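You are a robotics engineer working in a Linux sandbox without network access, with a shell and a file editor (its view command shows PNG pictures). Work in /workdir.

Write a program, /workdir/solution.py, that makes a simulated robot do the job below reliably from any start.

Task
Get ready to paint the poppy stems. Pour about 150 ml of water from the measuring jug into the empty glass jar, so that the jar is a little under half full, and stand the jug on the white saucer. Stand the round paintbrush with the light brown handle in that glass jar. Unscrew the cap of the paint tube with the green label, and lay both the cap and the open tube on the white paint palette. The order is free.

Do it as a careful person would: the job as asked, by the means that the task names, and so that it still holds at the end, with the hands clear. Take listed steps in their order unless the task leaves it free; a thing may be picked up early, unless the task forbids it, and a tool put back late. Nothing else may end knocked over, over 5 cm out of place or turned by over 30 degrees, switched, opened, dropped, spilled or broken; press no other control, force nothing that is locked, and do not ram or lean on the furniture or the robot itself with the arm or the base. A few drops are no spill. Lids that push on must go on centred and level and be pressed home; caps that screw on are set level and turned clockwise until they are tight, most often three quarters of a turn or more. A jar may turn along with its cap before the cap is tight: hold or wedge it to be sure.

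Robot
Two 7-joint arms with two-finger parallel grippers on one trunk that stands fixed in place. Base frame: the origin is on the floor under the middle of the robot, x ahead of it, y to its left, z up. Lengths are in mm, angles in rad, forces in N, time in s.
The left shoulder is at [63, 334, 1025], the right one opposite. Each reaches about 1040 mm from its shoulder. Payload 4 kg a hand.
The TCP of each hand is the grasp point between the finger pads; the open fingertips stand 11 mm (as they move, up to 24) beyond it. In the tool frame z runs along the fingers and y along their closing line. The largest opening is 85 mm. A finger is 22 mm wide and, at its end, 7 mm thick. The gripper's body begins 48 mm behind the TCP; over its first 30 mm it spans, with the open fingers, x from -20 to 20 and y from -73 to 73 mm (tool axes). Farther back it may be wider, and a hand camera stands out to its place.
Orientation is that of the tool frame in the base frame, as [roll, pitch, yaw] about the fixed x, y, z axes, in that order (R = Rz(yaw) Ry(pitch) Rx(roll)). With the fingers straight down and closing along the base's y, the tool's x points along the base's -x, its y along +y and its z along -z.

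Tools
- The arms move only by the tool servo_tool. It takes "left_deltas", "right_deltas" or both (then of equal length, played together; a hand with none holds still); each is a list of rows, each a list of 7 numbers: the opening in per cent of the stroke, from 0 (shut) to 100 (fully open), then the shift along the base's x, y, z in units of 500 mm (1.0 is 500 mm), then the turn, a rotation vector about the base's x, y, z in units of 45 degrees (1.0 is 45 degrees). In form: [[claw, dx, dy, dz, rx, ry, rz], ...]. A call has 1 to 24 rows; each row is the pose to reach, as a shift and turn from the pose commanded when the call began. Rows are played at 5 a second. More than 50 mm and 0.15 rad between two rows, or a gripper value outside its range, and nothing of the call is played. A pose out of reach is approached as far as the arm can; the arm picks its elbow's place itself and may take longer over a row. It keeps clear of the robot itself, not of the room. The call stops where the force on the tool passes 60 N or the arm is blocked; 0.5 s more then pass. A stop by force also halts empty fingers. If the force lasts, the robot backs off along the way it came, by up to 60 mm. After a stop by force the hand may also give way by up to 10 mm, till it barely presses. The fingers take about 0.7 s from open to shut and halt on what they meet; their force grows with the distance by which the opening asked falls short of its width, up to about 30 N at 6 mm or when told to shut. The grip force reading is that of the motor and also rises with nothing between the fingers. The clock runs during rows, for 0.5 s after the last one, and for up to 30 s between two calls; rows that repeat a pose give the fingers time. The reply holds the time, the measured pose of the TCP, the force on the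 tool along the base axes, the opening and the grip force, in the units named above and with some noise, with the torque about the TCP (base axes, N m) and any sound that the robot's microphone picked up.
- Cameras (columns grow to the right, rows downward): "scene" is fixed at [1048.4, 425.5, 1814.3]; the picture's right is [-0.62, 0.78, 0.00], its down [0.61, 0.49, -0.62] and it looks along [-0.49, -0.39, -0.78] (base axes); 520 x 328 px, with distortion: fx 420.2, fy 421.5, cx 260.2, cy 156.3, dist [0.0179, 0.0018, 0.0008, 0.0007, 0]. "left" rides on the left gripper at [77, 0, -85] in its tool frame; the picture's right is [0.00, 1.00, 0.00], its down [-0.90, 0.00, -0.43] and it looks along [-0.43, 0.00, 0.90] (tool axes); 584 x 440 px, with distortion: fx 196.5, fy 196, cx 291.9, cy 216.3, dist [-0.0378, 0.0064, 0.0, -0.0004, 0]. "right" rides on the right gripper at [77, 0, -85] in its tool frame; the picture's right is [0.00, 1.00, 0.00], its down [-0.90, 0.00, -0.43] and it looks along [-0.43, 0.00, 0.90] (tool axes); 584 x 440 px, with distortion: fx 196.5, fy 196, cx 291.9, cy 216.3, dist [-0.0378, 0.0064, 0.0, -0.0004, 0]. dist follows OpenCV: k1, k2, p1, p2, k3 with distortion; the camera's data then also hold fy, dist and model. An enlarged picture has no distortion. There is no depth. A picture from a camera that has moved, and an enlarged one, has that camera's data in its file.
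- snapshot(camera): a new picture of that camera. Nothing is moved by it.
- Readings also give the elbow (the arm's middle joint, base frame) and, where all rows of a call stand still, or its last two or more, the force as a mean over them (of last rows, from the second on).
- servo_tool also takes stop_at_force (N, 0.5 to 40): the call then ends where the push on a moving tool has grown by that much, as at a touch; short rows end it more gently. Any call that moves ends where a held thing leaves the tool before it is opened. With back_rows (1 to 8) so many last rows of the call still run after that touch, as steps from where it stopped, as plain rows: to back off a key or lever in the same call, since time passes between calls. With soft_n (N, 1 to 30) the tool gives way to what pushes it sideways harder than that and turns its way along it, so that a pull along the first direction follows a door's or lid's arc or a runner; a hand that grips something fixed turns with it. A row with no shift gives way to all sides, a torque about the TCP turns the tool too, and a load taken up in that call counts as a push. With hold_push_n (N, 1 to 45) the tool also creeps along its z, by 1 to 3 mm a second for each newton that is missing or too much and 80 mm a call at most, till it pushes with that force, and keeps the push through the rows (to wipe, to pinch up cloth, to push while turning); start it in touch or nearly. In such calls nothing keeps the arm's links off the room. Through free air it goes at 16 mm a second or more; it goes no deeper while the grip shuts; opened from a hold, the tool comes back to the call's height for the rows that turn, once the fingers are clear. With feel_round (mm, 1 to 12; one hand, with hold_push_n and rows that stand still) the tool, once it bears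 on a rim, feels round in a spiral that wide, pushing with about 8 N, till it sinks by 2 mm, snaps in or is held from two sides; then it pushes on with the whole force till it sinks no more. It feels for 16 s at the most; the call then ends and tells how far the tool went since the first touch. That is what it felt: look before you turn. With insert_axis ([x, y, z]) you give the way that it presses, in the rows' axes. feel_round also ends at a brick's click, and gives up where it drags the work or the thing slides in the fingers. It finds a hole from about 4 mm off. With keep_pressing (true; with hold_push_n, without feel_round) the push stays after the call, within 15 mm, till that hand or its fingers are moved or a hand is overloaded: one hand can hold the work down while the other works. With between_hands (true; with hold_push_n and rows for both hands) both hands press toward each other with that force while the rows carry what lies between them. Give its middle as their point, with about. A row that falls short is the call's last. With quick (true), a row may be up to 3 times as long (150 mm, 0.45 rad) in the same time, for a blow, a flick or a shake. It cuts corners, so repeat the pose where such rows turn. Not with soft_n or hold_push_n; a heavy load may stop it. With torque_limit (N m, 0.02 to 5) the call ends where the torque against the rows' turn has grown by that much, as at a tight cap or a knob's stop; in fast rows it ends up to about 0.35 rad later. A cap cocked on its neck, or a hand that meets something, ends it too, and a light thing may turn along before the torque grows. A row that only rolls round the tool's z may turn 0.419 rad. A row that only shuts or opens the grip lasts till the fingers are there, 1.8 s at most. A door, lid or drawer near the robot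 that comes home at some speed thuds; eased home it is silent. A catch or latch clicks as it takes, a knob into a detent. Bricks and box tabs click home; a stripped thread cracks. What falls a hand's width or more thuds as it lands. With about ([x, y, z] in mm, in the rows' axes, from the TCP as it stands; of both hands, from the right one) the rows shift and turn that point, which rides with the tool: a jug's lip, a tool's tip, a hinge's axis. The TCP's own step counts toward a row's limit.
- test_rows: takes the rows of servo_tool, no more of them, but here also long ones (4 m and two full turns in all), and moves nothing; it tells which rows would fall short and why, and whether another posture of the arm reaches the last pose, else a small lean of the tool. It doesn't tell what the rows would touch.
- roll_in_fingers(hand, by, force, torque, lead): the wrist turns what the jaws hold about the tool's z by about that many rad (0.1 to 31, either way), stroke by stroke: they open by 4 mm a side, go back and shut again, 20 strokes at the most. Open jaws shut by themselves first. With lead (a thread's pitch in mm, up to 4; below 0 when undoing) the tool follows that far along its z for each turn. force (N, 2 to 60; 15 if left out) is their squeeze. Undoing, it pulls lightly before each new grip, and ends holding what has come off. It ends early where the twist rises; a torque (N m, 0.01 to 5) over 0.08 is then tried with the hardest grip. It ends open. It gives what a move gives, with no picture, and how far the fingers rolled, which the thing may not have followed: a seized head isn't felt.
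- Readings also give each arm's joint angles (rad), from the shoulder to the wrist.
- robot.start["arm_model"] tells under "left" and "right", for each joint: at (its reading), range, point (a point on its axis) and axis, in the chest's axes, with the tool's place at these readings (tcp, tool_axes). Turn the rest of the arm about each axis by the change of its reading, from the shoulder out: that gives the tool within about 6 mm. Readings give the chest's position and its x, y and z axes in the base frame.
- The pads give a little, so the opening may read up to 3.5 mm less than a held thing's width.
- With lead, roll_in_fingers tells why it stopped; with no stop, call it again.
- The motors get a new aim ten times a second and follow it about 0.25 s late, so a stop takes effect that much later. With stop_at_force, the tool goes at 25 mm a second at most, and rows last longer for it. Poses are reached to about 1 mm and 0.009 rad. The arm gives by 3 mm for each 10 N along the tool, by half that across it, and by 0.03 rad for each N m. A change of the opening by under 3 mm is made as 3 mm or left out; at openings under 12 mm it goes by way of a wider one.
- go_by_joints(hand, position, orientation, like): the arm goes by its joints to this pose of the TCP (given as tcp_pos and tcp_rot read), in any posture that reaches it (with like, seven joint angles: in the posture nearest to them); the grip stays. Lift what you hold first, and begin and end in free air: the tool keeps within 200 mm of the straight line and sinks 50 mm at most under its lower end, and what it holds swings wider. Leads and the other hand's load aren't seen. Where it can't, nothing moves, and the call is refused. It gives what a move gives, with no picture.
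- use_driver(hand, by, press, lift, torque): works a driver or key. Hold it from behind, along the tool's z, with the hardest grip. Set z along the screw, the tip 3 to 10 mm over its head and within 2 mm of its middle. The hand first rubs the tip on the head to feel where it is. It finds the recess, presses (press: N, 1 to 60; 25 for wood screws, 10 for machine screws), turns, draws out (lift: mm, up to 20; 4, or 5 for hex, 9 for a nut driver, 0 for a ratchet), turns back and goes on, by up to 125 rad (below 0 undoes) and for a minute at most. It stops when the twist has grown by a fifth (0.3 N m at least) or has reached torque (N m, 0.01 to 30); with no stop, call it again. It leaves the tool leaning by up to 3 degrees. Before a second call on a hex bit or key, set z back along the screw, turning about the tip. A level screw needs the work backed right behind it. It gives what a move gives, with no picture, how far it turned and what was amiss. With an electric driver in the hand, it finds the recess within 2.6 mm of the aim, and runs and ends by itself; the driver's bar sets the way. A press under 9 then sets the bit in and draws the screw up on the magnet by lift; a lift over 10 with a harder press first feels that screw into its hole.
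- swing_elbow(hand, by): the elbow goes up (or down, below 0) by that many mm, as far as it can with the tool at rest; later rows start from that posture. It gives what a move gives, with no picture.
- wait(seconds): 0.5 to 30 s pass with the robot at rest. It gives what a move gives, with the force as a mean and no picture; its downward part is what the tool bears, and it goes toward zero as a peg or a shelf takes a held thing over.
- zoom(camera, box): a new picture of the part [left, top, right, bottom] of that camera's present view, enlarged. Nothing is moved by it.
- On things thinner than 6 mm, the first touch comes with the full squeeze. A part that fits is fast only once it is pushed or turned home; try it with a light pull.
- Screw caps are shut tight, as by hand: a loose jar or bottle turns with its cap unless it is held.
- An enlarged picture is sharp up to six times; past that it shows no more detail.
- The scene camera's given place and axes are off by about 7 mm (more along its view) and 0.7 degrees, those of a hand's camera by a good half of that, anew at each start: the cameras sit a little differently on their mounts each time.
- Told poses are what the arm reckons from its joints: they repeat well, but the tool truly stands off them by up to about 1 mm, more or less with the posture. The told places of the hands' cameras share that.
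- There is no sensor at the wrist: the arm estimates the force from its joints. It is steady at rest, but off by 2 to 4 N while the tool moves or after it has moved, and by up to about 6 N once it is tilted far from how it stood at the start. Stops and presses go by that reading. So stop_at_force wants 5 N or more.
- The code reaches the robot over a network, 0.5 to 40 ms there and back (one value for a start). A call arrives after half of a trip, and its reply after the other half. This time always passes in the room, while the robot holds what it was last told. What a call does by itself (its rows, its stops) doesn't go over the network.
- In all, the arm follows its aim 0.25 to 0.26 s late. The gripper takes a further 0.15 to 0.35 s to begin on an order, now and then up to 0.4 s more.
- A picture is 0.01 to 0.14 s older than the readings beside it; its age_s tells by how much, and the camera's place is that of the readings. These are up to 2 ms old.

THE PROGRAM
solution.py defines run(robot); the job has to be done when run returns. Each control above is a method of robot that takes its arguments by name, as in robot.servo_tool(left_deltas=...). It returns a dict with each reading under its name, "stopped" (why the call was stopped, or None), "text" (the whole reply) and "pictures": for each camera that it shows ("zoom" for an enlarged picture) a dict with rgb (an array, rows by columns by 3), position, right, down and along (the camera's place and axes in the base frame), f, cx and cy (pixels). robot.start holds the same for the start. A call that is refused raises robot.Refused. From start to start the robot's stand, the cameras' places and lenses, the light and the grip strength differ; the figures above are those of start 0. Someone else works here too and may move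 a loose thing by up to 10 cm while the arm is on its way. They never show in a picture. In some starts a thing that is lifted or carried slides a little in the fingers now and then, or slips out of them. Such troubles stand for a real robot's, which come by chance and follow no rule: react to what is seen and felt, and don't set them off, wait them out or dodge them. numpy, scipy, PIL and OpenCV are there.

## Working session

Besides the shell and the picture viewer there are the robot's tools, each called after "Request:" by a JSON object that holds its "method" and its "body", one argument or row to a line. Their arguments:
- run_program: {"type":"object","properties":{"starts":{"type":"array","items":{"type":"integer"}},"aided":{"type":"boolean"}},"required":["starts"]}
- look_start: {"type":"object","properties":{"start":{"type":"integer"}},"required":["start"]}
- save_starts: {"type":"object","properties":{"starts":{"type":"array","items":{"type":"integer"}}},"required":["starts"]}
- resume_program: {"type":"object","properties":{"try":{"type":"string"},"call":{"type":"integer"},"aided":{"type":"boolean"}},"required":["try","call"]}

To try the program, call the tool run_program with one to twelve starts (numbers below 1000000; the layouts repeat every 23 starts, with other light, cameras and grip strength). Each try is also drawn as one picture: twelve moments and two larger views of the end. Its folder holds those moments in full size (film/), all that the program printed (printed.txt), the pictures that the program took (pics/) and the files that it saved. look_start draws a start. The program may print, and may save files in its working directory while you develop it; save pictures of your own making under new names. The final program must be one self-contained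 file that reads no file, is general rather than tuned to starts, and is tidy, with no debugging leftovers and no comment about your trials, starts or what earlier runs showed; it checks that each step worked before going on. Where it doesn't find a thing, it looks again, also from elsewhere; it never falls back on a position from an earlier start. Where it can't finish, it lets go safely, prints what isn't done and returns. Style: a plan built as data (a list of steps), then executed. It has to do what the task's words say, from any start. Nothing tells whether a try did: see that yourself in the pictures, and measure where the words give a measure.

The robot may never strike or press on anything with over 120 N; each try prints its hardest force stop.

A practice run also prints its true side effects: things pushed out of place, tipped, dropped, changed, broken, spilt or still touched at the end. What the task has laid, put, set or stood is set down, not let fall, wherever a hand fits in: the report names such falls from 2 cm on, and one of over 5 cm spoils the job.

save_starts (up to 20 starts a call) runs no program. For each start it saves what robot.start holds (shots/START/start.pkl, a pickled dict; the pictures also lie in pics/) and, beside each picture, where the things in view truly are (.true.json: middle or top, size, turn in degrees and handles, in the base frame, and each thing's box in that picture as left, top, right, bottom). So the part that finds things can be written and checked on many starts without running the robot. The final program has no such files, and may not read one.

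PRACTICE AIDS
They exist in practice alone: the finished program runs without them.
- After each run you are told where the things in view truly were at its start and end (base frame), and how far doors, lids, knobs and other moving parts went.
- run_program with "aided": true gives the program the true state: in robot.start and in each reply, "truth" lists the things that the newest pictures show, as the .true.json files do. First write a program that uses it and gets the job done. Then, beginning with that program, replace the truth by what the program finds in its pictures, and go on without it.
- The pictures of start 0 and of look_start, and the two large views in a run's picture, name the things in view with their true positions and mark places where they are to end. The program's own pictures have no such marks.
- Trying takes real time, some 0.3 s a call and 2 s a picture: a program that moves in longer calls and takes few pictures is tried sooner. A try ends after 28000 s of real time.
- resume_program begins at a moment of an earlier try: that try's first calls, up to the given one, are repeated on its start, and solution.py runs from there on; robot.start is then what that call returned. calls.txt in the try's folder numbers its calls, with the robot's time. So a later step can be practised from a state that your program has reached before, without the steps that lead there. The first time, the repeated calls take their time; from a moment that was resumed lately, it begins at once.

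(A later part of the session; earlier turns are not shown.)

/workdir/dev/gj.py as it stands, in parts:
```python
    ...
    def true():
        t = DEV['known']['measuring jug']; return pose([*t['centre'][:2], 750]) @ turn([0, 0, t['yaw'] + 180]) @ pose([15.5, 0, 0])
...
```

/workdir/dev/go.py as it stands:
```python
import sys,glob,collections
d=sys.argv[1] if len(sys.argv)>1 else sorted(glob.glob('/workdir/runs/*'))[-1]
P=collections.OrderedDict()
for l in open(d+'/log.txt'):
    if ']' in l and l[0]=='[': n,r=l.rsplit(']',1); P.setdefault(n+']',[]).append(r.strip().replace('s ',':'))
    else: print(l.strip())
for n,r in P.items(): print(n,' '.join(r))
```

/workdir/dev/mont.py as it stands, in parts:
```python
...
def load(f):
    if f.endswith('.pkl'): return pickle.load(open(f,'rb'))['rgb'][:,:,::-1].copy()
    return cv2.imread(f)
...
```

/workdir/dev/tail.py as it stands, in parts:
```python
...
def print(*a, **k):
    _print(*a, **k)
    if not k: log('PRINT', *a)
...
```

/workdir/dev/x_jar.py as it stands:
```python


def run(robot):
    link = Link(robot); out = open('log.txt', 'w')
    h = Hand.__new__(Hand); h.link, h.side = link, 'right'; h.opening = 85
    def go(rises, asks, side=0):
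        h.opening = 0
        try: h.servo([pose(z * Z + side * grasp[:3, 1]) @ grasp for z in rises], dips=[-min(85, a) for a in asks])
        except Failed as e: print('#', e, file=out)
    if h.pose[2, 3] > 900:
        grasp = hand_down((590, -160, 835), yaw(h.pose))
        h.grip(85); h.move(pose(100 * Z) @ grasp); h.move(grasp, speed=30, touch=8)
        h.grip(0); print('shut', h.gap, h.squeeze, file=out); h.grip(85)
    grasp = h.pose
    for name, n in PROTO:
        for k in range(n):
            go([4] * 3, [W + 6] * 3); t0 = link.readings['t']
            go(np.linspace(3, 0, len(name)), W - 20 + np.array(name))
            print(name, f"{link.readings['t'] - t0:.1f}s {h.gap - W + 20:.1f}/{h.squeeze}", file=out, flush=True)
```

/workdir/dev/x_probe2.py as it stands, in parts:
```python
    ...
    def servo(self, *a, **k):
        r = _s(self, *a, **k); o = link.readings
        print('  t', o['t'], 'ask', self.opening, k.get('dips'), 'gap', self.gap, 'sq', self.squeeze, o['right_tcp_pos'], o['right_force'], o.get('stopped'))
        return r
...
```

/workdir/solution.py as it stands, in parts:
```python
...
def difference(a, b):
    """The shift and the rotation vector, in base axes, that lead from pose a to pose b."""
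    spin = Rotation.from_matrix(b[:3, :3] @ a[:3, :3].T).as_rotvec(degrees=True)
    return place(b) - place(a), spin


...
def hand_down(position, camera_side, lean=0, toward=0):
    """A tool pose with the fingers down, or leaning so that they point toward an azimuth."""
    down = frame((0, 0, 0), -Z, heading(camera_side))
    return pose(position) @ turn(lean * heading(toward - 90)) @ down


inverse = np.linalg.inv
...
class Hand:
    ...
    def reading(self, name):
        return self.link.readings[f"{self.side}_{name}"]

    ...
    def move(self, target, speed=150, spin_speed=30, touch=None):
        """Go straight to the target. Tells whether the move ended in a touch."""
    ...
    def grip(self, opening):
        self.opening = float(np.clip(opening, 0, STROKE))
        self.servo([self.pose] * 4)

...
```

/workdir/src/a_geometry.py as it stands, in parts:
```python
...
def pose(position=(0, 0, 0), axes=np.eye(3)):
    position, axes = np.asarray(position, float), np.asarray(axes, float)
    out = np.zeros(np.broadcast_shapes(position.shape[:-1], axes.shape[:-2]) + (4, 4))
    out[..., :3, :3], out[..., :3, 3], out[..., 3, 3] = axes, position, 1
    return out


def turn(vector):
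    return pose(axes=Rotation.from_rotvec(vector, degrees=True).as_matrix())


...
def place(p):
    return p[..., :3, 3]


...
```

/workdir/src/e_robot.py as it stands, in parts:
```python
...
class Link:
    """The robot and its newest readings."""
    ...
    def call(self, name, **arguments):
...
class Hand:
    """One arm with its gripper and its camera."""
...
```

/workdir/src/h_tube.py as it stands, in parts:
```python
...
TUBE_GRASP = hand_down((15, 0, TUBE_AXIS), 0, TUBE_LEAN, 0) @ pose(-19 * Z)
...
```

```bash
cd /workdir && cp dev/final_v2.py solution.py; python3 dev/go.py
```

```text
shut 75.2 42.5
[22, 22, 22, 22] 1.3:21.9/0.0 1.3:21.9/0.0 1.4:21.9/0.0
[21.5, 21.5, 21.5, 21.5] 1.3:21.9/0.1 1.5:21.9/0.1 1.3:21.9/0.0
[21, 21, 21, 21] 1.3:20.9/0.1 1.3:20.9/0.0 1.3:20.9/0.1
[20.5, 20.5, 20.5, 20.5] 1.3:20.9/0.1 1.4:20.9/0.0 1.3:20.9/0.0
[20, 20, 20, 20] 1.3:19.9/0.0 1.3:19.9/0.1 1.3:19.9/0.1
[19.5, 19.5, 19.5, 19.5] 1.3:19.9/0.1 1.3:19.9/0.0 1.4:19.9/0.0
[19, 19, 19, 19] 1.3:19.6/1.7 1.3:19.6/0.1 1.3:19.6/0.1
[18.5, 18.5, 18.5, 18.5] 1.3:19.2/2.9 1.3:19.2/3.9 1.3:19.2/4.3
[18, 18, 18, 18] 2.0:19.2/20.7 1.3:19.2/5.0 1.3:19.2/4.3
[17.5, 17.5, 17.5, 17.5] 1.3:19.2/16.8 1.3:19.2/17.2 1.3:19.2/17.5
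[17, 17, 17, 17] 1.3:19.2/17.8 1.3:19.2/17.0 1.3:19.2/17.0
[16.5, 16.5, 16.5, 16.5] 1.3:19.2/16.6 1.3:19.2/16.9 1.4:19.2/17.3
[16, 16, 16, 16] 1.3:19.2/21.5 1.3:19.2/21.9 1.3:19.2/21.4
[15, 15, 15, 15] 1.8:19.2/25.4 1.8:19.2/25.4 1.8:19.2/25.3
```

```bash
cd /workdir && (cat src/*.py; echo "W=75.2; PROTO=[([20.5],100),([20.5]*2,100),([18.5,18.5,20,20],300),([18.5,18.5,20,20,20,20,20],300)]"; cat dev/x_jar.py) > solution.py; python3 -m py_compile solution.py
cat > dev/gh.py <<'EOF'
import sys,glob,re,collections
import numpy as np
d=sys.argv[1] if len(sys.argv)>1 else sorted(glob.glob('/workdir/runs/*'))[-1]
P=collections.OrderedDict()
for l in open(d+'/log.txt'):
    if l[0]!='[': print(l.strip()); continue
    n,r=l.rsplit(']',1); P.setdefault(n+']',[]).append([float(x) for x in re.findall(r'[\d.]+',r)])
for n,R in P.items():
    R=np.array(R); t0=np.median(R[:,0]) if 0 else R[:,0].min(); print(n,len(R))
    for lo,hi in ((0,.25),(.25,.65),(.65,9)):
        S=R[(R[:,0]-t0>=lo)&(R[:,0]-t0<hi)]
        if len(S): print('   dur',S[:,0].min(),S[:,0].max(),'n',len(S),'gap',dict(sorted(collections.Counter(S[:,1].tolist()).items())),'F',dict(zip([0,1,2,3,4,5,6,7,8,10,13,16,19,23],np.histogram(S[:,2],[0,1,2,3,4,5,6,7,8,10,13,16,19,23,99])[0].tolist())) if len(S)>8 else S.tolist())
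EOF
```

```text
(no output)
```

Request:
{"method": "resume_program", "body": {
  "try": "063_start511111",
  "call": 87
}}

```text
start 511111: the program ran to its end; ended at 2368 s after 1605 calls; force stops 0; side effects: rinse jar is still touched; picture: runs/068_start511111/film.png
truly, at the start (base frame, mm): measuring jug middle [530.0, -295.0, 822.0], turned -90.0 degrees; glass jar middle [590.0, -160.0, 802.0], turned -90.0 degrees; saucer middle [730.0, -410.0, 760.0], turned -90.0 degrees; round paintbrush middle [528.0, -26.0, 769.0], turned 168.0 degrees; sap green paint tube middle [461.0, -143.0, 757.0], turned 1.0 degrees; paint palette middle [467.0, 366.0, 765.0], turned -84.0 degrees; poppy page middle [539.0, 69.0, 765.0], turned to -0.0 degrees (shut 0.0, open 160.0); sketchbook middle [533.0, 80.0, 761.0], turned -61.0 degrees; tube cap middle [460.0, -104.0, 759.0], turned 1.0 degrees
truly, at the end (base frame, mm): measuring jug middle [722.0, -399.0, 834.0], turned 131.0 degrees; glass jar middle [580.0, -159.0, 802.0], turned -83.0 degrees; saucer middle [731.0, -410.0, 760.0], turned -91.0 degrees; round paintbrush middle [528.0, -26.0, 769.0], turned 168.0 degrees; sap green paint tube middle [461.0, -143.0, 757.0], turned 1.0 degrees; paint palette middle [467.0, 366.0, 765.0], turned -84.0 degrees; poppy study card middle [700.0, -230.0, 750.0], turned -86.0 degrees; poppy page middle [539.0, 69.0, 765.0], turned to -0.0 degrees (shut 0.0, open 160.0); sketchbook middle [533.0, 80.0, 761.0], turned -61.0 degrees; blank watercolour card middle [830.0, -240.0, 750.0], turned -93.0 degrees; bamboo slats middle [871.0, -100.0, 757.0], turned to 115.5 degrees (shut 115.0, open 0.0); bamboo slats middle [871.0, -89.0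, 763.0], turned to 62.3 degrees (shut 62.0, open 0.0); bamboo slats middle [871.0, -96.0, 751.0], turned to -0.0 degrees (shut 30.0, open 0.0); deep yellow paint tube middle [757.0, 77.0, 755.0], turned -75.0 degrees; bamboo slats middle [871.0, -70.0, 764.0], turned to 2.3 degrees (shut 30.0, open 0.0); bamboo slats middle [871.0, -74.0, 751.0], turned to 0.0 degrees (shut 30.0, open 0.0)
truly, parts that move: poppy page turns from 0 (shut) to 160 (open) degrees: -0 at the start, -0 to -0 on the way, -0 at the end; bamboo slats turns from 62 (shut) to 0 (open) degrees: 62.3 at the start, 62.3 to 62.3 on the way, 62.3 at the end; bamboo slats turns from 115 (shut) to 0 (open) degrees: 115.5 at the start, 115.5 to 115.5 on the way, 115.5 at the end; bamboo slats turns from 30 (shut) to 0 (open) degrees: 2.3 at the start, 2.3 to 2.3 on the way, 2.3 at the end; bamboo slats turns from 30 (shut) to 0 (open) degrees: 0 at the start, 0 to 0 on the way, 0 at the end; bamboo slats turns from 30 (shut) to 0 (open) degrees: -0 at the start, -0 to -0 on the way, -0 at the end
```

```bash
cd /workdir; cp dev/final_v2.py solution.py; ls runs | tail -2; python3 dev/gh.py runs/068_start511111
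```

```text
067_start511111
068_start511111
shut 75.2 42.5
[20.5] 100
   dur 0.9 1.1 n 2 gap {20.7: 2} F [[1.1, 20.7, 0.0], [0.9, 20.7, 0.1]]
   dur 1.2 1.3 n 98 gap {20.4: 10, 20.7: 57, 21.4: 31} F {0: 98, 1: 0, 2: 0, 3: 0, 4: 0, 5: 0, 6: 0, 7: 0, 8: 0, 10: 0, 13: 0, 16: 0, 19: 0, 23: 0}
[20.5, 20.5] 100
   dur 0.9 1.1 n 46 gap {21.4: 46} F {0: 46, 1: 0, 2: 0, 3: 0, 4: 0, 5: 0, 6: 0, 7: 0, 8: 0, 10: 0, 13: 0, 16: 0, 19: 0, 23: 0}
   dur 1.4 1.5 n 54 gap {21.4: 54} F {0: 54, 1: 0, 2: 0, 3: 0, 4: 0, 5: 0, 6: 0, 7: 0, 8: 0, 10: 0, 13: 0, 16: 0, 19: 0, 23: 0}
[18.5, 18.5, 20, 20] 300
   dur 1.3 1.4 n 252 gap {18.7: 101, 19.0: 119, 19.7: 6, 20.0: 19, 20.4: 2, 20.7: 5} F {0: 234, 1: 6, 2: 2, 3: 8, 4: 2, 5: 0, 6: 0, 7: 0, 8: 0, 10: 0, 13: 0, 16: 0, 19: 0, 23: 0}
   dur 1.8 1.9 n 48 gap {19.7: 1, 20.0: 30, 20.4: 4, 20.7: 13} F {0: 48, 1: 0, 2: 0, 3: 0, 4: 0, 5: 0, 6: 0, 7: 0, 8: 0, 10: 0, 13: 0, 16: 0, 19: 0, 23: 0}
[18.5, 18.5, 20, 20, 20, 20, 20] 300
   dur 1.9 2.1 n 296 gap {18.7: 102, 19.0: 123, 20.0: 43, 20.4: 15, 20.7: 13} F {0: 287, 1: 5, 2: 4, 3: 0, 4: 0, 5: 0, 6: 0, 7: 0, 8: 0, 10: 0, 13: 0, 16: 0, 19: 0, 23: 0}
   dur 2.3 2.3 n 3 gap {18.7: 2, 19.0: 1} F [[2.3, 18.7, 0.1], [2.3, 19.0, 0.0], [2.3, 18.7, 0.0]]
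   dur 2.9 2.9 n 1 gap {20.0: 1} F [[2.9, 20.0, 0.0]]
```

```bash
cd /workdir && cat > dev/x_first.py <<'EOF'


def run(robot):
    link = Link(robot); out = open('log.txt', 'w'); rng = np.random.default_rng(SEED)
    h = Hand.__new__(Hand); h.link, h.side = link, 'right'; h.opening = h.gap
    z0 = h.pose[2, 3]
    def go(rises, asks):
        h.opening = 0
        try: h.servo([pose(z * Z) @ grasp for z in rises], dips=[-a for a in asks])
        except Failed as e: print('#', e, file=out)
    def truth():
        t = [t for t in link.call('zoom', camera='right', box=[200, 200, 380, 336])['truth'] if t['name'] == 'sap green paint tube'][0]
        g = pose([*t['centre'][:2], 0]) @ turn([0, 0, t['yaw'] + 90]) @ TUBE_GRASP; g[2, 3] = z0
        return g, t
    nominal, t = truth(); print('#', t['centre'], t['yaw'], place(nominal), place(h.pose), file=out)
    home = place(nominal).copy(); k = 0
    for _ in range(ROUNDS):
      for name in PROTO:
        k += 1
        if k % 6 == 0: nominal, t = truth()
        e = rng.uniform(-1, 1, 4) * ERR
        e[0] += np.clip((home[0] - nominal[0, 3]) * .3, -1, 1); e[3] -= np.clip((t['yaw'] - 1) * .3, -1, 1)
        grasp = pose(place(nominal) + e[:3]) @ turn(e[3] * Z) @ pose(axes=nominal[:3, :3])
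        go([4] * 3, [26] * 3); t0 = link.readings['t']
        go(np.r_[3, 2, 1, np.zeros(9)][:len(name)], name)
        dt = link.readings['t'] - t0
        print(name, f"{dt:.1f}s {h.gap}/{h.squeeze}", file=out, flush=True)
        if dt > 0.2 * len(name) + 1.15: print('# long', k, name, round(dt, 1), h.gap, h.squeeze, e.round(1), t['centre'], file=out, flush=True)
        nominal = grasp.copy(); nominal[1:3, 3] -= e[1:3]
        if dt > 0.2 * len(name) + 1.15 and h.squeeze < 0.5 or k % 40 == 0:
            nominal, t = truth(); grasp = nominal
            go([4] * 3, [26] * 3); go([0] * 3, [26] * 3); go([0] * 4, [17, 17, 21, 21])
            if h.gap < 18.5 or t['size'][0] < SIZE[0] - 1 if SIZE else 0: pass
            print('# size', k, t['size'], t['centre'], h.gap, h.squeeze, file=out, flush=True)
            SIZE[:] = SIZE or t['size']
            if abs(np.subtract(SIZE, t['size'])).max() > 1.5: print('CRUSHED', file=out, flush=True); return
EOF
python3 - <<'EOF'
import json,glob
for f in glob.glob('/workdir/shots/0/pics/*right*.true.json')+glob.glob('/workdir/shots/0/*right*.true.json'):
    d=json.load(open(f)); d=d if isinstance(d,list) else d.get('things',d)
    print([t for t in d if 'green' in t['name']])
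EOF
```

```text
[{'name': 'sap green paint tube', 'centre': [511.0, -143.0, 757.0], 'size': [25.0, 17.0, 77.0], 'yaw': 1.0, 'tilt': 87, 'foot_top_z': [746.0, 767.0], 'box': [328, 209, 354, 216]}]
```

```bash
cd /workdir && python3 - <<'EOF'
s=open('dev/x_first.py').read()
i=s.index("        if dt > 0.2 * len(name) + 1.15 and h.squeeze < 0.5 or")
s=s[:i]+'''        zeros = zeros + 1 if h.squeeze < 0.6 else 0
        if zeros >= 4:
            nominal, t = truth(); grasp = nominal; zeros = 0
            go([4] * 3, [26] * 3); go([0] * 3, [26] * 3); go([0] * 3, [17] * 3)
            print('# test', k, t['size'], t['centre'], h.gap, h.squeeze, file=out, flush=True)
            if h.gap < 18.2 and h.squeeze < 2: print('CRUSHED', file=out, flush=True); return
'''
s=s.replace("k = 0\n","k = zeros = 0\n")
open('dev/x_first.py','w').write(s)
EOF
(cat src/*.py; echo "SEED=1; ERR=np.array([2,1.5,0.7,3]); ROUNDS=400; PROTO=[[18.5,18.5,20,20]]"; cat dev/x_first.py) > solution.py; python3 -m py_compile solution.py
```

```text
(no output)
```

Request:
{"method": "resume_program", "body": {
  "try": "063_start511111",
  "call": 98,
  "aided": true
}}

```text
start 511111: the program ran to its end; ended at 1124 s after 810 calls; force stops 0; side effects: tube green broken; picture: runs/069_start511111/film.png
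truly, at the start (base frame, mm): measuring jug middle [530.0, -295.0, 822.0], turned -90.0 degrees; glass jar middle [590.0, -160.0, 802.0], turned -90.0 degrees; saucer middle [730.0, -410.0, 760.0], turned -90.0 degrees; round paintbrush middle [528.0, -26.0, 769.0], turned 168.0 degrees; sap green paint tube middle [461.0, -143.0, 757.0], turned 1.0 degrees; paint palette middle [467.0, 366.0, 765.0], turned -84.0 degrees; poppy page middle [539.0, 69.0, 765.0], turned to -0.0 degrees (shut 0.0, open 160.0); sketchbook middle [533.0, 80.0, 761.0], turned -61.0 degrees; tube cap middle [460.0, -104.0, 759.0], turned 1.0 degrees
truly, at the end (base frame, mm): measuring jug middle [722.0, -399.0, 834.0], turned 131.0 degrees; glass jar middle [590.0, -160.0, 802.0], turned -90.0 degrees; saucer middle [731.0, -410.0, 760.0], turned -91.0 degrees; round paintbrush middle [528.0, -26.0, 769.0], turned 168.0 degrees; sap green paint tube middle [460.0, -284.0, 757.0], turned -1.0 degrees; paint palette middle [467.0, 366.0, 765.0], turned -84.0 degrees; tube cap middle [460.0, -246.0, 759.0], turned -1.0 degrees; poppy study card middle [700.0, -230.0, 750.0], turned -86.0 degrees; palette lid middle [466.0, 362.0, 754.0], turned -84.0 degrees; poppy page middle [539.0, 69.0, 765.0], turned to -0.0 degrees (shut 0.0, open 160.0); sketchbook middle [533.0, 80.0, 761.0], turned -61.0 degrees; blank watercolour card middle [830.0, -240.0, 750.0], turned -93.0 degrees; pencil sketch middle [514.0, 641.0, 750.0], its own corners [[397.0, 780.0, 751.0], [422.0, 484.0, 750.0], [631.0, 502.0, 750.0], [606.0, 798.0, 750.0]], 100% lying open; terracotta water pot middle [695.0, 280.0, 795.0], turned -90.0 degrees; bamboo slats middle [871.0, -100.0, 757.0], turned to 115.5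 degrees (shut 115.0, open 0.0)
truly, parts that move: poppy page turns from 0 (shut) to 160 (open) degrees: -0 at the start, -0 to -0 on the way, -0 at the end; bamboo slats turns from 115 (shut) to 0 (open) degrees: 115.5 at the start, 115.5 to 115.5 on the way, 115.5 at the end; bamboo slats turns from 115 (shut) to 0 (open) degrees: 115.5 at the start, 115.5 to 115.5 on the way, 115.5 at the end; bamboo slats turns from 62 (shut) to 0 (open) degrees: 62.3 at the start, 62.3 to 62.3 on the way, 62.3 at the end
```

```bash
cd /workdir && cp dev/final_v2.py solution.py; python3 dev/gh.py | cut -c1-260 | tail -40; tail -14 runs/069_start511111/log.txt | cut -c1-120
```

```text
# test 154 [25.0, 17.0, 77.0] [462.0, -250.0, 757.0] 18.5 16.1
# test 159 [25.0, 17.0, 77.0] [461.0, -252.0, 757.0] 18.2 3.1
# test 163 [25.0, 17.0, 77.0] [460.0, -254.0, 757.0] 18.2 3.8
# test 167 [25.0, 17.0, 77.0] [460.0, -258.0, 757.0] 18.2 3.7
# test 171 [25.0, 17.0, 77.0] [462.0, -259.0, 757.0] 18.2 4.3
# test 175 [25.0, 17.0, 77.0] [462.0, -262.0, 757.0] 18.2 4.7
# test 180 [25.0, 17.0, 77.0] [460.0, -267.0, 757.0] 18.2 3.7
# test 184 [25.0, 17.0, 77.0] [462.0, -269.0, 757.0] 18.2 1.6
# test 188 [25.0, 17.0, 77.0] [461.0, -271.0, 757.0] 18.2 3.9
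# test 192 [25.0, 17.0, 77.0] [459.0, -271.0, 757.0] 18.2 4.3
# test 196 [25.0, 17.0, 77.0] [461.0, -271.0, 757.0] 18.2 1.9
# test 200 [25.0, 17.0, 77.0] [461.0, -271.0, 757.0] 18.2 3.8
# test 204 [25.0, 17.0, 77.0] [461.0, -271.0, 757.0] 18.2 3.9
# test 208 [25.0, 17.0, 77.0] [457.0, -271.0, 757.0] 18.2 4.3
# test 212 [25.0, 17.0, 77.0] [457.0, -270.0, 757.0] 18.2 3.3
# test 216 [25.0, 17.0, 77.0] [455.0, -272.0, 757.0] 18.2 3.7
# test 220 [25.0, 17.0, 77.0] [458.0, -272.0, 757.0] 18.2 2.1
# test 224 [25.0, 17.0, 77.0] [461.0, -272.0, 757.0] 18.2 3.1
# test 228 [25.0, 17.0, 77.0] [459.0, -272.0, 757.0] 18.2 1.4
# test 232 [25.0, 17.0, 77.0] [458.0, -273.0, 757.0] 18.2 2.6
# test 236 [25.0, 17.0, 77.0] [461.0, -276.0, 757.0] 18.2 1.9
# test 240 [25.0, 17.0, 77.0] [460.0, -276.0, 757.0] 18.2 3.3
# test 244 [25.0, 17.0, 77.0] [461.0, -278.0, 757.0] 18.2 3.5
# test 248 [25.0, 17.0, 77.0] [459.0, -278.0, 757.0] 18.2 4.0
# test 252 [25.0, 17.0, 77.0] [460.0, -280.0, 757.0] 18.2 3.6
# test 256 [25.0, 17.0, 77.0] [460.0, -282.0, 757.0] 18.5 3.9
# test 260 [25.0, 17.0, 77.0] [461.0, -281.0, 757.0] 18.2 3.7
# test 264 [25.0, 17.0, 77.0] [462.0, -281.0, 757.0] 18.2 3.6
# test 268 [25.0, 17.0, 77.0] [459.0, -283.0, 757.0] 18.2 3.4
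# test 272 [25.0, 17.0, 77.0] [461.0, -283.0, 757.0] 18.2 3.6
# test 276 [25.0, 17.0, 77.0] [461.0, -283.0, 757.0] 18.2 2.4
# test 280 [25.0, 17.0, 77.0] [461.0, -283.0, 757.0] 18.2 4.1
# test 284 [25.0, 17.0, 77.0] [459.0, -284.0, 757.0] 18.2 2.4
# test 288 [25.0, 17.0, 77.0] [459.0, -283.0, 757.0] 18.2 1.8
# test 292 [25.0, 17.0, 77.0] [460.0, -285.0, 757.0] 15.5 35.5
# test 296 [25.0, 17.0, 77.0] [460.0, -284.0, 757.0] 16.8 0.1
CRUSHED
[18.5, 18.5, 20, 20] 296
   dur 1.3 1.5 n 258 gap {18.5: 56, 18.8: 105, 19.1: 61, 19.5: 20, 20.1: 8, 20.5: 8} F {0: 178, 1: 33, 2: 23, 3: 18, 4: 6, 5: 0, 6: 0, 7: 0, 8: 0, 10: 0, 13: 0, 16: 0, 19: 0, 23: 0}
   dur 1.7 1.9 n 38 gap {18.5: 1, 19.5: 7, 20.1: 19, 20.5: 8, 21.1: 3} F {0: 37, 1: 1, 2: 0, 3: 0, 4: 0, 5: 0, 6: 0, 7: 0, 8: 0, 10: 0, 13: 0, 16: 0, 19: 0, 23: 0}
[18.5, 18.5, 20, 20] 1.3s 18.8/0.0
[18.5, 18.5, 20, 20] 1.4s 20.5/0.0
# test 288 [25.0, 17.0, 77.0] [459.0, -283.0, 757.0] 18.2 1.8
[18.5, 18.5, 20, 20] 1.3s 18.8/0.0
[18.5, 18.5, 20, 20] 1.4s 18.8/0.0
[18.5, 18.5, 20, 20] 1.3s 20.5/0.1
[18.5, 18.5, 20, 20] 1.3s 20.5/0.1
# test 292 [25.0, 17.0, 77.0] [460.0, -285.0, 757.0] 15.5 35.5
[18.5, 18.5, 20, 20] 1.3s 18.8/0.1
[18.5, 18.5, 20, 20] 1.3s 18.8/0.0
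[18.5, 18.5, 20, 20] 1.3s 18.8/0.0
[18.5, 18.5, 20, 20] 1.3s 18.8/0.1
# test 296 [25.0, 17.0, 77.0] [460.0, -284.0, 757.0] 16.8 0.1
CRUSHED
```

```bash
cd /workdir && head -40 runs/069_start511111/log.txt | sed 's/\[18.5, 18.5, 20, 20\] //' | tr '\n' '|' | cut -c1-1500; echo; grep "# test" runs/069_start511111/log.txt | awk '{printf "%s/%s ", $(NF-1),$NF}'
```

```text
# [461.0, -143.0, 757.0] 1.0 [ 460.85162632 -134.49967756  777.4       ] [ 463.4 -133.8  777.4]|1.8s 20.1/1.1|1.3s 19.5/2.5|1.3s 19.1/2.4|1.4s 19.1/3.7|1.3s 19.1/1.0|1.3s 18.8/1.8|1.4s 18.8/1.1|1.3s 18.8/0.0|1.3s 18.8/0.0|1.8s 20.5/0.0|1.4s 18.8/0.6|1.3s 19.5/3.4|1.3s 19.5/4.6|1.3s 19.5/3.7|1.3s 19.1/3.8|1.3s 19.1/3.5|1.8s 20.5/0.1|1.3s 19.5/3.6|1.3s 20.1/4.7|1.3s 19.5/4.0|1.3s 19.5/4.1|1.3s 19.5/3.9|1.3s 19.5/3.9|1.3s 19.5/4.5|1.3s 19.5/3.3|1.3s 19.1/3.8|1.3s 19.5/0.0|1.3s 20.5/0.1|1.3s 19.1/2.8|1.4s 19.1/1.8|1.3s 19.1/2.5|1.3s 19.1/1.1|1.3s 19.1/2.8|1.9s 20.5/0.0|1.3s 18.8/1.7|1.3s 19.1/1.7|1.4s 19.1/1.8|1.3s 19.1/1.0|1.3s 18.8/1.5|

18.8/9.7 18.8/5.0 18.8/5.3 19.1/6.3 18.8/9.3 18.8/5.3 18.5/16.1 18.2/3.1 18.2/3.8 18.2/3.7 18.2/4.3 18.2/4.7 18.2/3.7 18.2/1.6 18.2/3.9 18.2/4.3 18.2/1.9 18.2/3.8 18.2/3.9 18.2/4.3 18.2/3.3 18.2/3.7 18.2/2.1 18.2/3.1 18.2/1.4 18.2/2.6 18.2/1.9 18.2/3.3 18.2/3.5 18.2/4.0 18.2/3.6 18.5/3.9 18.2/3.7 18.2/3.6 18.2/3.4 18.2/3.6 18.2/2.4 18.2/4.1 18.2/2.4 18.2/1.8 15.5/35.5 16.8/0.1 
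```

```bash
cd /workdir && cat > dev/x_first.py <<'EOF'


def run(robot):
    link = Link(robot); out = open('log.txt', 'w'); rng = np.random.default_rng(SEED)
    h = Hand.__new__(Hand); h.link, h.side = link, 'right'; h.opening = h.gap
    def go(rises, asks):
        h.opening = 0
        try: h.servo([pose(z * Z) @ grasp for z in rises], dips=[-a for a in asks])
        except Failed as e: print('#', e, file=out)
    def truth():
        t = [t for t in link.call('zoom', camera='right', box=[200, 200, 380, 336])['truth'] if t['name'] == 'sap green paint tube'][0]
        return pose([*t['centre'][:2], 0]) @ turn([0, 0, t['yaw']]), t
    T, t = truth(); rel = inverse(T) @ h.pose; k = zeros = 0
    for _ in range(ROUNDS):
      for name in PROTO:
        if k % 5 == 0: T, t = truth()
        k += 1
        e = rng.uniform(-1, 1, 4) * ERR
        grasp = pose(e[:3]) @ T @ rel
        go([4, 4, 2, 0], [32] * 4)
        go([4] * 3, [26] * 3); t0 = link.readings['t']
        go(np.r_[3, 2, 1, np.zeros(9)][:len(name)], name)
        dt = link.readings['t'] - t0
        print(name, f"{dt:.1f}s {h.gap}/{h.squeeze}", file=out, flush=True)
        if dt > 0.2 * len(name) + 1.15 or h.squeeze > 9: print('# long', k, name, round(dt, 1), h.gap, h.squeeze, e.round(1), t['centre'], file=out, flush=True)
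        zeros = zeros + 1 if h.squeeze < 0.6 else 0
        if zeros >= 7:
            print('STOP', k, t['centre'], file=out, flush=True); return
EOF
(cat src/*.py; echo "SEED=1; ERR=np.array([0.5,0.5,0.3,0]); ROUNDS=400; PROTO=[[18.5,18.5,20,20]]"; cat dev/x_first.py) > solution.py; python3 -m py_compile solution.py
```

```text
(no output)
```

Request:
{"method": "resume_program", "body": {
  "try": "055_start79135",
  "call": 114,
  "aided": true
}}

```text
start 79135: the program ran to its end; ended at 715 s after 373 calls; force stops 0; side effects: tube green is still touched; picture: runs/070_start79135/film.png
truly, at the start (base frame, mm): measuring jug middle [530.0, -295.0, 822.0], turned -90.0 degrees; glass jar middle [590.0, -160.0, 802.0], turned -90.0 degrees; saucer middle [730.0, -410.0, 760.0], turned -90.0 degrees; round paintbrush middle [528.0, -26.0, 769.0], turned 168.0 degrees; sap green paint tube middle [461.0, -143.0, 757.0], turned 1.0 degrees; paint palette middle [467.0, 366.0, 765.0], turned -84.0 degrees; poppy page middle [539.0, 69.0, 765.0], turned to -0.0 degrees (shut 0.0, open 160.0); sketchbook middle [533.0, 80.0, 761.0], turned -61.0 degrees; palette lid middle [466.0, 362.0, 754.0], turned -84.0 degrees; tube cap middle [460.0, -104.0, 759.0], turned 1.0 degrees; terracotta water pot middle [695.0, 280.0, 795.0], turned -90.0 degrees; violet paint tube middle [712.0, 175.0, 760.0], turned 6.0 degrees; tube cap middle [709.0, 213.0, 762.0], turned 6.0 degrees; cobalt blue paint tube middle [739.0, 178.0, 765.0], turned -41.0 degrees; mauve paint tube middle [748.0, 155.0, 767.0], turned -51.0 degrees
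truly, at the end (base frame, mm): measuring jug middle [717.0, -400.0, 834.0], turned 137.0 degrees; glass jar middle [590.0, -160.0, 802.0], turned -90.0 degrees; saucer middle [729.0, -411.0, 760.0], turned -89.0 degrees; round paintbrush middle [528.0, -26.0, 769.0], turned 168.0 degrees; sap green paint tube middle [450.0, -232.0, 757.0], turned 3.0 degrees; paint palette middle [467.0, 366.0, 765.0], turned -84.0 degrees; tube cap middle [447.0, -194.0, 759.0], turned 3.0 degrees; poppy study card middle [700.0, -230.0, 750.0], turned -86.0 degrees; poppy page middle [539.0, 69.0, 765.0], turned to -0.0 degrees (shut 0.0, open 160.0); sketchbook middle [533.0, 80.0, 761.0], turned -61.0 degrees; palette lid middle [466.0, 362.0, 754.0], turned -84.0 degrees; blank watercolour card middle [830.0, -240.0, 750.0], turned -93.0 degrees; pencil sketch middle [514.0, 641.0, 750.0], its own corners [[397.0, 780.0, 751.0], [422.0, 484.0, 750.0], [631.0, 502.0, 750.0], [606.0, 798.0, 750.0]], 100% lying open; deep yellow paint tube middle [757.0, 77.0, 755.0], turned -75.0 degrees; terracotta water pot middle [695.0, 280.0, 795.0], turned -90.0 degrees; orange paint tube middle [737.0, 105.0, 754.0], turned -82.0 degrees
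truly, parts that move: poppy page turns from 0 (shut) to 160 (open) degrees: -0 at the start, -0 to -0 on the way, -0 at the end; wooden paint box lid turns from 0 (shut) to 112 (open) degrees: 112 at the start, 112 to 112 on the way, 112 at the end; bamboo slats turns from 62 (shut) to 0 (open) degrees: 62.3 at the start, 62.3 to 62.3 on the way, 62.3 at the end; bamboo slats turns from 115 (shut) to 0 (open) degrees: 115.5 at the start, 115.5 to 115.5 on the way, 115.5 at the end; bamboo slats turns from 30 (shut) to 0 (open) degrees: 2.3 at the start, 2.3 to 2.3 on the way, 2.3 at the end; bamboo slats turns from 115 (shut) to 0 (open) degrees: 115.5 at the start, 115.5 to 115.5 on the way, 115.5 at the end; bamboo slats turns from 30 (shut) to 0 (open) degrees: 0 at the start, 0 to 0 on the way, 0 at the end; bamboo slats turns from 34 (shut) to 0 (open) degrees: 33.7 at the start, 33.7 to 33.7 on the way, 33.7 at the end
```

```bash
cd /workdir && cp dev/final_v2.py solution.py; python3 dev/go.py | cut -c1-1900
```

```text
STOP 116 [450.0, -232.0, 757.0]
[18.5, 18.5, 20, 20] 1.4:20.0/2.6 1.4:20.0/4.3 1.4:19.6/3.5 1.4:20.0/0.1 1.4:19.6/4.0 1.3:19.2/3.7 1.8:19.6/0.1 1.3:19.2/1.7 1.3:19.2/2.9 1.3:19.2/1.8 1.4:19.2/2.0 1.4:19.2/0.5 1.3:19.2/0.7 1.3:19.2/0.0 1.3:19.2/0.0 1.3:18.8/3.3 1.3:19.2/1.1 1.3:19.2/0.6 1.3:18.8/3.2 1.3:18.8/0.6 1.3:18.8/0.3 1.3:19.2/0.0 1.3:19.2/0.5 1.3:18.8/2.8 1.8:20.0/0.1 1.4:19.6/5.0 1.4:20.0/4.8 1.9:20.4/0.7 1.4:20.0/5.3 1.4:20.0/4.3 1.3:20.0/3.6 1.3:20.0/4.2 1.3:20.0/4.6 1.3:20.0/3.8 1.3:19.6/3.6 1.3:19.6/4.0 1.4:19.6/4.3 1.3:19.6/3.4 1.3:19.6/4.2 1.8:19.6/4.0 1.4:19.6/4.4 1.3:20.0/0.6 1.3:19.6/2.3 1.3:19.6/3.7 1.4:19.6/3.7 1.3:19.6/4.5 1.8:20.0/0.1 1.3:19.6/2.2 1.3:19.6/4.6 1.3:20.0/0.0 1.4:19.6/2.9 1.4:19.6/2.9 1.4:19.6/3.8 1.4:19.6/4.4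 1.9:20.0/0.1 1.3:20.0/2.5 1.3:19.6/3.4 1.3:20.0/3.7 1.3:19.6/3.2 1.3:19.6/3.1 1.3:19.6/4.0 1.3:19.6/4.8 1.8:20.0/0.1 1.3:19.6/4.3 1.8:20.0/0.1 1.4:20.4/0.0 1.4:20.0/4.6 1.4:20.0/4.3 1.4:20.0/3.7 1.4:20.0/3.4 1.3:19.6/3.3 1.3:19.6/3.5 1.3:19.6/3.2 1.3:19.6/3.7 1.3:19.2/3.6 1.8:20.0/0.9 1.3:19.6/2.7 1.3:19.2/3.1 1.3:19.2/3.0 1.3:19.2/1.5 1.9:20.0/0.1 1.4:19.2/1.6 1.9:20.0/0.0 1.4:19.2/0.9 1.4:19.2/0.4 1.3:19.2/2.6 1.3:19.2/0.5 1.3:19.2/0.1 1.3:18.8/0.0 1.3:19.2/0.1 1.3:19.2/1.3 1.8:20.0/0.0 1.3:19.2/0.5 1.3:20.0/0.0 1.3:19.2/0.5 1.8:19.6/0.1 1.4:19.2/0.5 1.3:19.2/3.5 1.4:19.2/1.4 1.4:19.2/2.4 1.3:19.2/1.1 1.3:19.2/0.4 1.3:19.2/3.7 1.3:19.2/0.5 1.3:19.2/3.2 1.4:19.2/0.4 1.4:18.8/1.8 1.9:20.4/0.0 1.4:18.8/1.9 1.4:18.8/0.3 1.3:18.8/0.0 1.3:18.8/0.1 1.3:19.6/0.1 1.3:18.8/0.1 1.3:20.4/0.0 1.8:20.0/0.0
```

```bash
cd /workdir && cat > dev/x_drag.py <<'EOF'


def run(robot):
    link = Link(robot); out = open('log.txt', 'w')
    h = Hand.__new__(Hand); h.link, h.side = link, 'right'; h.opening = h.gap
    def go(rises, asks):
        h.opening = 0
        try: h.servo([pose(z * Z) @ grasp for z in rises], dips=[-a for a in asks])
        except Failed as e: print('#', e, file=out)
    grasp = h.pose
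    for ask, low, n in PROTO:
        for k in range(n):
            go([4] * 3, [26] * 3); t0 = link.readings['t']
            go([low + 1, low, low, low, low + .3, low, low], [26, 26, 26, ask, ask, ask, ask])
            print([ask, low], f"{link.readings['t'] - t0:.1f}s {h.gap}/{h.squeeze}/{h.reading('force')[2]}", file=out, flush=True)
EOF
(cat src/*.py; echo "PROTO=[(a,l,6) for a in (23,22,21,20) for l in (1,0,-1,-2,-3)]+[(17,1,1)]"; cat dev/x_drag.py) > solution.py; python3 -m py_compile solution.py
```

```text
(no output)
```

Request:
{"method": "resume_program", "body": {
  "try": "063_start511111",
  "call": 98
}}

```text
start 511111: the program ran to its end; ended at 643 s after 242 calls; force stops 0; side effects: tube green is still touched; picture: runs/071_start511111/film.png
truly, at the start (base frame, mm): measuring jug middle [530.0, -295.0, 822.0], turned -90.0 degrees; glass jar middle [590.0, -160.0, 802.0], turned -90.0 degrees; saucer middle [730.0, -410.0, 760.0], turned -90.0 degrees; round paintbrush middle [528.0, -26.0, 769.0], turned 168.0 degrees; sap green paint tube middle [461.0, -143.0, 757.0], turned 1.0 degrees; paint palette middle [467.0, 366.0, 765.0], turned -84.0 degrees; poppy page middle [539.0, 69.0, 765.0], turned to -0.0 degrees (shut 0.0, open 160.0); sketchbook middle [533.0, 80.0, 761.0], turned -61.0 degrees; tube cap middle [460.0, -104.0, 759.0], turned 1.0 degrees
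truly, at the end (base frame, mm): measuring jug middle [722.0, -399.0, 834.0], turned 131.0 degrees; glass jar middle [590.0, -160.0, 802.0], turned -90.0 degrees; saucer middle [731.0, -410.0, 760.0], turned -91.0 degrees; round paintbrush middle [528.0, -26.0, 769.0], turned 168.0 degrees; sap green paint tube middle [462.0, -133.0, 757.0], turned 2.0 degrees; paint palette middle [467.0, 366.0, 765.0], turned -84.0 degrees; tube cap middle [461.0, -95.0, 759.0], turned 2.0 degrees; poppy page middle [539.0, 69.0, 765.0], turned to -0.0 degrees (shut 0.0, open 160.0); sketchbook middle [533.0, 80.0, 761.0], turned -61.0 degrees; poppy study card middle [700.0, -230.0, 750.0], turned -86.0 degrees; palette lid middle [466.0, 362.0, 754.0], turned -84.0 degrees; deep yellow paint tube middle [757.0, 77.0, 755.0], turned -75.0 degrees; lemon yellow paint tube middle [752.0, 94.0, 757.0], turned -80.0 degrees; blank watercolour card middle [830.0, -240.0, 750.0], turned -93.0 degrees; tube cap middle [754.0, 133.0, 760.0], turned 97.0 degrees; violet paint tube middle [712.0, 175.0, 760.0], turned 6.0 degrees
truly, parts that move: poppy page turns from 0 (shut) to 160 (open) degrees: -0 at the start, -0 to -0 on the way, -0 at the end
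```

```bash
cd /workdir && cp dev/final_v2.py solution.py; python3 dev/go.py | cut -c1-300
```

```text
[23, 1] 1.9:22.8/0.1/0.2 2.1:22.8/0.0/0.6 1.9:22.8/0.1/1.0 1.9:22.8/0.1/-0.2 2.0:22.8/0.1/0.5 2.0:22.8/0.1/0.0
[23, 0] 2.0:22.8/0.1/1.5 2.0:22.8/0.1/-0.9 1.9:22.8/0.0/1.4 1.9:22.8/0.0/-0.2 2.0:22.8/0.1/1.3 2.0:22.8/0.0/0.6
[23, -1] 2.1:22.8/0.2/2.7 1.9:23.1/0.2/3.2 1.9:23.1/0.0/2.8 2.1:23.1/0.7/1.4 1.9:23.1/0.1/-0.4 1.9:23.1/0.1/0.9
[23, -2] 2.4:23.1/0.1/2.2 1.9:23.1/0.6/4.3 2.0:23.1/0.8/1.8 1.9:23.1/0.3/2.1 1.9:23.8/0.0/4.3 1.9:23.8/0.1/2.9
[23, -3] 2.3:23.1/0.1/6.7 1.9:23.1/0.1/5.7 2.0:23.1/0.0/4.6 2.4:23.1/0.1/4.0 1.9:23.8/0.0/6.1 2.1:23.8/0.5/4.6
[22, 1] 2.3:22.4/0.1/-1.5 2.4:22.4/0.0/-0.1 2.4:22.4/0.1/-0.1 2.1:22.4/0.0/0.0 2.3:22.4/0.0/0.4 2.3:22.4/0.0/0.4
[22, 0] 2.3:22.4/0.1/0.2 2.5:22.4/0.0/1.0 2.1:22.4/0.0/0.2 2.4:22.4/0.0/0.0 2.3:22.4/0.4/0.2 2.2:22.4/0.0/-0.5
[22, -1] 2.8:22.8/0.1/2.0 1.9:21.4/0.0/1.3 2.0:21.4/0.7/1.4 2.0:21.4/0.2/2.0 2.5:20.1/3.6/4.2 2.1:22.1/0.1/-0.1
[22, -2] 1.9:22.1/0.0/4.8 2.0:22.1/0.8/2.5 2.3:22.4/0.4/3.5 2.3:22.4/0.8/2.5 2.3:22.4/0.4/2.4 2.3:22.4/0.3/3.7
[22, -3] 2.5:22.4/1.0/4.5 2.8:22.8/0.0/6.2 2.0:22.1/0.4/3.9 2.0:22.1/0.7/5.5 1.9:22.1/0.5/4.7 1.9:22.1/1.0/5.5
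[21, 1] 2.3:21.1/0.0/0.1 2.3:21.1/0.1/0.6 2.5:21.1/0.0/1.9 2.1:21.1/0.1/1.7 2.4:21.1/0.1/0.8 2.4:21.1/0.2/0.3
[21, 0] 2.4:21.1/0.1/-0.4 2.4:21.1/0.1/0.2 2.2:21.1/0.0/0.8 2.2:21.1/0.1/0.9 2.1:21.1/0.0/0.8 2.1:21.1/0.1/0.7
[21, -1] 2.2:21.1/0.0/0.8 2.3:21.1/0.1/0.6 2.3:21.1/0.0/1.6 2.3:21.1/0.0/0.2 2.1:21.1/0.1/1.4 2.3:21.1/0.9/3.0
[21, -2] 2.5:21.1/0.4/2.3 2.1:21.4/1.0/2.7 2.3:21.4/0.5/4.7 2.3:20.5/8.7/5.8 2.1:20.8/0.4/3.9 2.2:20.8/1.1/2.6
[21, -3] 2.3:21.1/0.4/5.8 3.0:21.4/0.0/4.1 3.0:19.5/5.5/7.5 2.2:21.1/0.8/4.7 2.1:21.1/0.0/3.8 2.8:21.4/0.1/7.7
[20, 1] 2.3:19.5/0.1/0.1 2.4:19.5/0.5/1.6 2.3:19.5/0.4/0.7 2.4:19.5/0.0/0.5 2.1:20.1/0.3/0.7 2.1:20.1/0.0/1.1
[20, 0] 2.2:20.1/0.0/0.5 2.4:20.1/0.1/1.5 2.4:20.1/0.1/-0.3 2.3:20.1/0.2/1.1 2.6:20.1/0.0/1.1 2.5:20.1/0.1/0.9
[20, -1] 2.1:20.1/0.2/4.0 2.4:20.1/0.4/0.5 2.4:20.1/0.0/1.3 2.4:20.1/0.0/1.0 2.4:20.1/0.2/1.7 2.2:20.1/0.2/1.3
[20, -2] 2.3:20.1/0.4/4.9 2.1:20.1/0.7/3.1 2.3:19.1/10.8/3.6 2.3:19.5/0.6/2.3 2.3:19.5/0.3/2.2 2.3:20.1/1.0/3.9
[20, -3] 2.3:20.1/0.5/5.2 2.3:19.5/12.1/6.4 2.4:19.1/11.5/6.9 2.3:20.5/0.0/5.3 2.4:20.5/0.6/5.2 2.1:19.5/1.1/4.9
[17, 1] 2.3:19.1/11.5/-0.2
```

```bash
cd /workdir && cat > dev/x_hist.py <<'EOF'


def run(robot):
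    link = Link(robot); out = open('log.txt', 'w'); rng = np.random.default_rng(SEED)
    h = Hand.__new__(Hand); h.link, h.side = link, 'right'; h.opening = h.gap
    def go(rises, asks):
        h.opening = 0
        try: h.servo([pose(z * Z) @ grasp for z in rises], dips=[-a for a in asks])
        except Failed as e: print('#', e, file=out)
    def truth():
        L = link.call('zoom', camera='right', box=[0, 0, 583, 439])['truth']
        for t in L: known[t['name']] = t
        t = known['sap green paint tube']
        return pose([*t['centre'][:2], 0]) @ turn([0, 0, t['yaw']]), t
    def path(*ps, opening):
        h.opening = opening; rows = []; a = h.pose
        for b in ps:
            shift, spin = difference(a, b); n = int(max(np.linalg.norm(shift) / 45, np.linalg.norm(spin) / 8)) + 1
            rows += [pose(place(a) + s * shift) @ turn(s * spin) @ pose(axes=a[:3, :3]) for s in np.r_[np.arange(1, n + 1) / n, 1]]; a = b
        h.servo(rows)
    known = {'glass jar': {'centre': [590, -160, 802]}}
    T, t = truth(); rel = inverse(T) @ h.pose; k = zeros = 0
    for _ in range(ROUNDS):
      for name in PROTO:
        k += 1
        if WIDE:
            jar = hand_down((*known['glass jar']['centre'][:2], 840), 90)
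            path(pose(125 * Z) @ h.pose, opening=32)
            path(pose(60 * Z) @ jar, jar, opening=85); h.grip(0); w = h.gap
            h.grip(85); path(pose(60 * Z) @ jar, pose(125 * Z) @ T @ rel, opening=85)
        else: path(pose(70 * Z) @ h.pose, opening=32); w = 0
        if k % 3 == 0: T, t = truth()
        target = pose(np.r_[rng.uniform(-1, 1, 2) * ERR, 0]) @ T @ rel
        path(pose(7 * Z) @ target, opening=32)
        h.move(pose(-10 * Z) @ target, speed=10, touch=6); h.shift(1.2 * Z); grasp = h.pose
        go([4] * 3, [26] * 3); t0 = link.readings['t']
        go(np.r_[3, 2, 1, np.zeros(9)][:len(name)], name)
        dt = link.readings['t'] - t0
        print(name, f"{dt:.1f}s {h.gap}/{h.squeeze}", file=out, flush=True)
        if dt > 0.2 * len(name) + 1.15 or h.squeeze > 9: print('# long', k, name, round(dt, 1), h.gap, h.squeeze, w, t['centre'], file=out, flush=True)
        zeros = zeros + 1 if h.squeeze < 0.6 else 0
        if zeros >= 5:
            go([4] * 3, [26] * 3); go([3, 2, 1, 0], [17, 17, 19, 19]); zeros = 0
            print('# test', k, h.gap, h.squeeze, file=out, flush=True)
            if h.gap < 17.8 and h.squeeze < 1: print('CRUSHED', k, t['centre'], file=out, flush=True); return
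        go([0] * 3, [32] * 3)
EOF
(cat src/*.py; echo "SEED=1; WIDE=1; ERR=np.array([1.5,1.0]); ROUNDS=150; PROTO=[[18.5,18.5,20,20]]"; cat dev/x_hist.py) > solution.py; python3 -m py_compile solution.py
```

```text
(no output)
```

Request:
{"method": "resume_program", "body": {
  "try": "063_start511111",
  "call": 98,
  "aided": true
}}

```text
start 511111: the program ran to its end; ended at 1256 s after 671 calls; force stops 0; side effects: tube green broken; picture: runs/072_start511111/film.png
truly, at the start (base frame, mm): measuring jug middle [530.0, -295.0, 822.0], turned -90.0 degrees; glass jar middle [590.0, -160.0, 802.0], turned -90.0 degrees; saucer middle [730.0, -410.0, 760.0], turned -90.0 degrees; round paintbrush middle [528.0, -26.0, 769.0], turned 168.0 degrees; sap green paint tube middle [461.0, -143.0, 757.0], turned 1.0 degrees; paint palette middle [467.0, 366.0, 765.0], turned -84.0 degrees; poppy page middle [539.0, 69.0, 765.0], turned to -0.0 degrees (shut 0.0, open 160.0); sketchbook middle [533.0, 80.0, 761.0], turned -61.0 degrees; tube cap middle [460.0, -104.0, 759.0], turned 1.0 degrees
truly, at the end (base frame, mm): measuring jug middle [722.0, -399.0, 834.0], turned 131.0 degrees; glass jar middle [580.0, -184.0, 802.0], turned -90.0 degrees; saucer middle [731.0, -410.0, 760.0], turned -91.0 degrees; round paintbrush middle [531.0, -26.0, 770.0], turned 159.0 degrees; sap green paint tube middle [501.0, -135.0, 757.0], turned 14.0 degrees; paint palette middle [467.0, 366.0, 765.0], turned -84.0 degrees; tube cap middle [492.0, -98.0, 759.0], turned 14.0 degrees; poppy page middle [539.0, 69.0, 765.0], turned to -0.0 degrees (shut 0.0, open 160.0); sketchbook middle [533.0, 80.0, 761.0], turned -61.0 degrees; poppy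 study card middle [700.0, -230.0, 750.0], turned -86.0 degrees; deep yellow paint tube middle [757.0, 77.0, 755.0], turned -75.0 degrees; orange paint tube middle [737.0, 105.0, 754.0], turned -82.0 degrees; lemon yellow paint tube middle [752.0, 94.0, 757.0], turned -80.0 degrees; palette lid middle [466.0, 362.0, 754.0], turned -84.0 degrees; blank watercolour card middle [830.0, -240.0, 750.0], turned -93.0 degrees; tube cap middle [773.0, 111.0, 756.0], turned -82.0 degrees
truly, parts that move: poppy page turns from 0 (shut) to 160 (open) degrees: -0 at the start, -0 to -0 on the way, -0 at the end; bamboo slats turns from 115 (shut) to 0 (open) degrees: 115.5 at the start, 115.5 to 115.5 on the way, 115.5 at the end; bamboo slats turns from 62 (shut) to 0 (open) degrees: 62.3 at the start, 62.3 to 62.3 on the way, 62.3 at the end; bamboo slats turns from 30 (shut) to 0 (open) degrees: 2.3 at the start, 2.3 to 2.3 on the way, 2.3 at the end; bamboo slats turns from 30 (shut) to 0 (open) degrees: 0 at the start, 0 to 0 on the way, 0 at the end; bamboo slats turns from 30 (shut) to 0 (open) degrees: -0 at the start, -0 to -0 on the way, -0 at the end
```

```bash
cd /workdir && cp dev/final_v2.py solution.py; sed 's/\[18.5, 18.5, 20, 20\] //' runs/072_start511111/log.txt | tr '\n' '|' | cut -c1-2500
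```

```text
1.8s 20.1/0.0|1.3s 20.1/3.5|1.3s 20.1/3.1|1.3s 19.5/3.5|1.3s 19.5/5.4|1.3s 19.5/3.6|1.8s 19.5/3.5|1.3s 19.5/3.5|1.3s 20.1/3.3|1.8s 19.5/4.9|1.4s 20.1/5.1|1.3s 19.5/4.5|1.3s 20.1/3.1|1.3s 20.1/5.8|1.3s 19.5/4.0|1.3s 20.1/4.7|1.3s 19.5/4.2|1.3s 19.5/3.8|1.7s 19.5/3.3|1.3s 20.1/3.9|1.8s 19.5/4.9|1.3s 20.1/1.0|1.3s 19.5/4.8|2.4s 19.5/0.1|# long 24 2.4 19.5 0.1 73.9 [480.0, -139.0, 757.0]|1.5s 18.8/0.0|1.3s 18.5/0.1|1.8s 20.5/0.1|1.3s 18.8/0.0|# test 28 19.5 0.2|1.8s 21.1/0.0|1.5s 18.5/0.0|1.5s 18.5/0.0|1.8s 19.5/0.1|1.8s 20.1/0.2|# test 33 20.5 0.2|1.3s 18.5/0.1|1.3s 18.8/0.1|1.8s 20.5/0.1|1.3s 18.8/0.1|1.7s 18.5/0.2|# test 38 18.8 0.0|1.9s 20.1/0.1|2.0s 21.1/0.1|# long 40 2.0 21.1 0.1 74.9 [488.0, -137.0, 757.0]|1.4s 18.8/0.1|1.8s 21.1/0.2|1.3s 18.8/0.1|# test 43 20.1 0.1|1.3s 18.8/0.1|1.3s 18.8/0.0|1.4s 18.8/0.1|1.3s 18.5/0.1|1.3s 18.8/0.0|# test 48 19.5 0.0|1.3s 18.8/0.1|1.3s 18.5/0.0|1.7s 18.5/0.0|1.3s 18.8/0.1|1.4s 20.1/0.0|# test 53 20.1 0.0|1.3s 18.8/0.1|1.7s 18.8/0.1|1.4s 18.8/0.0|1.3s 18.8/0.0|1.8s 20.5/0.0|# test 58 17.2 0.1|CRUSHED 58 [499.0, -135.0, 757.0]|
```

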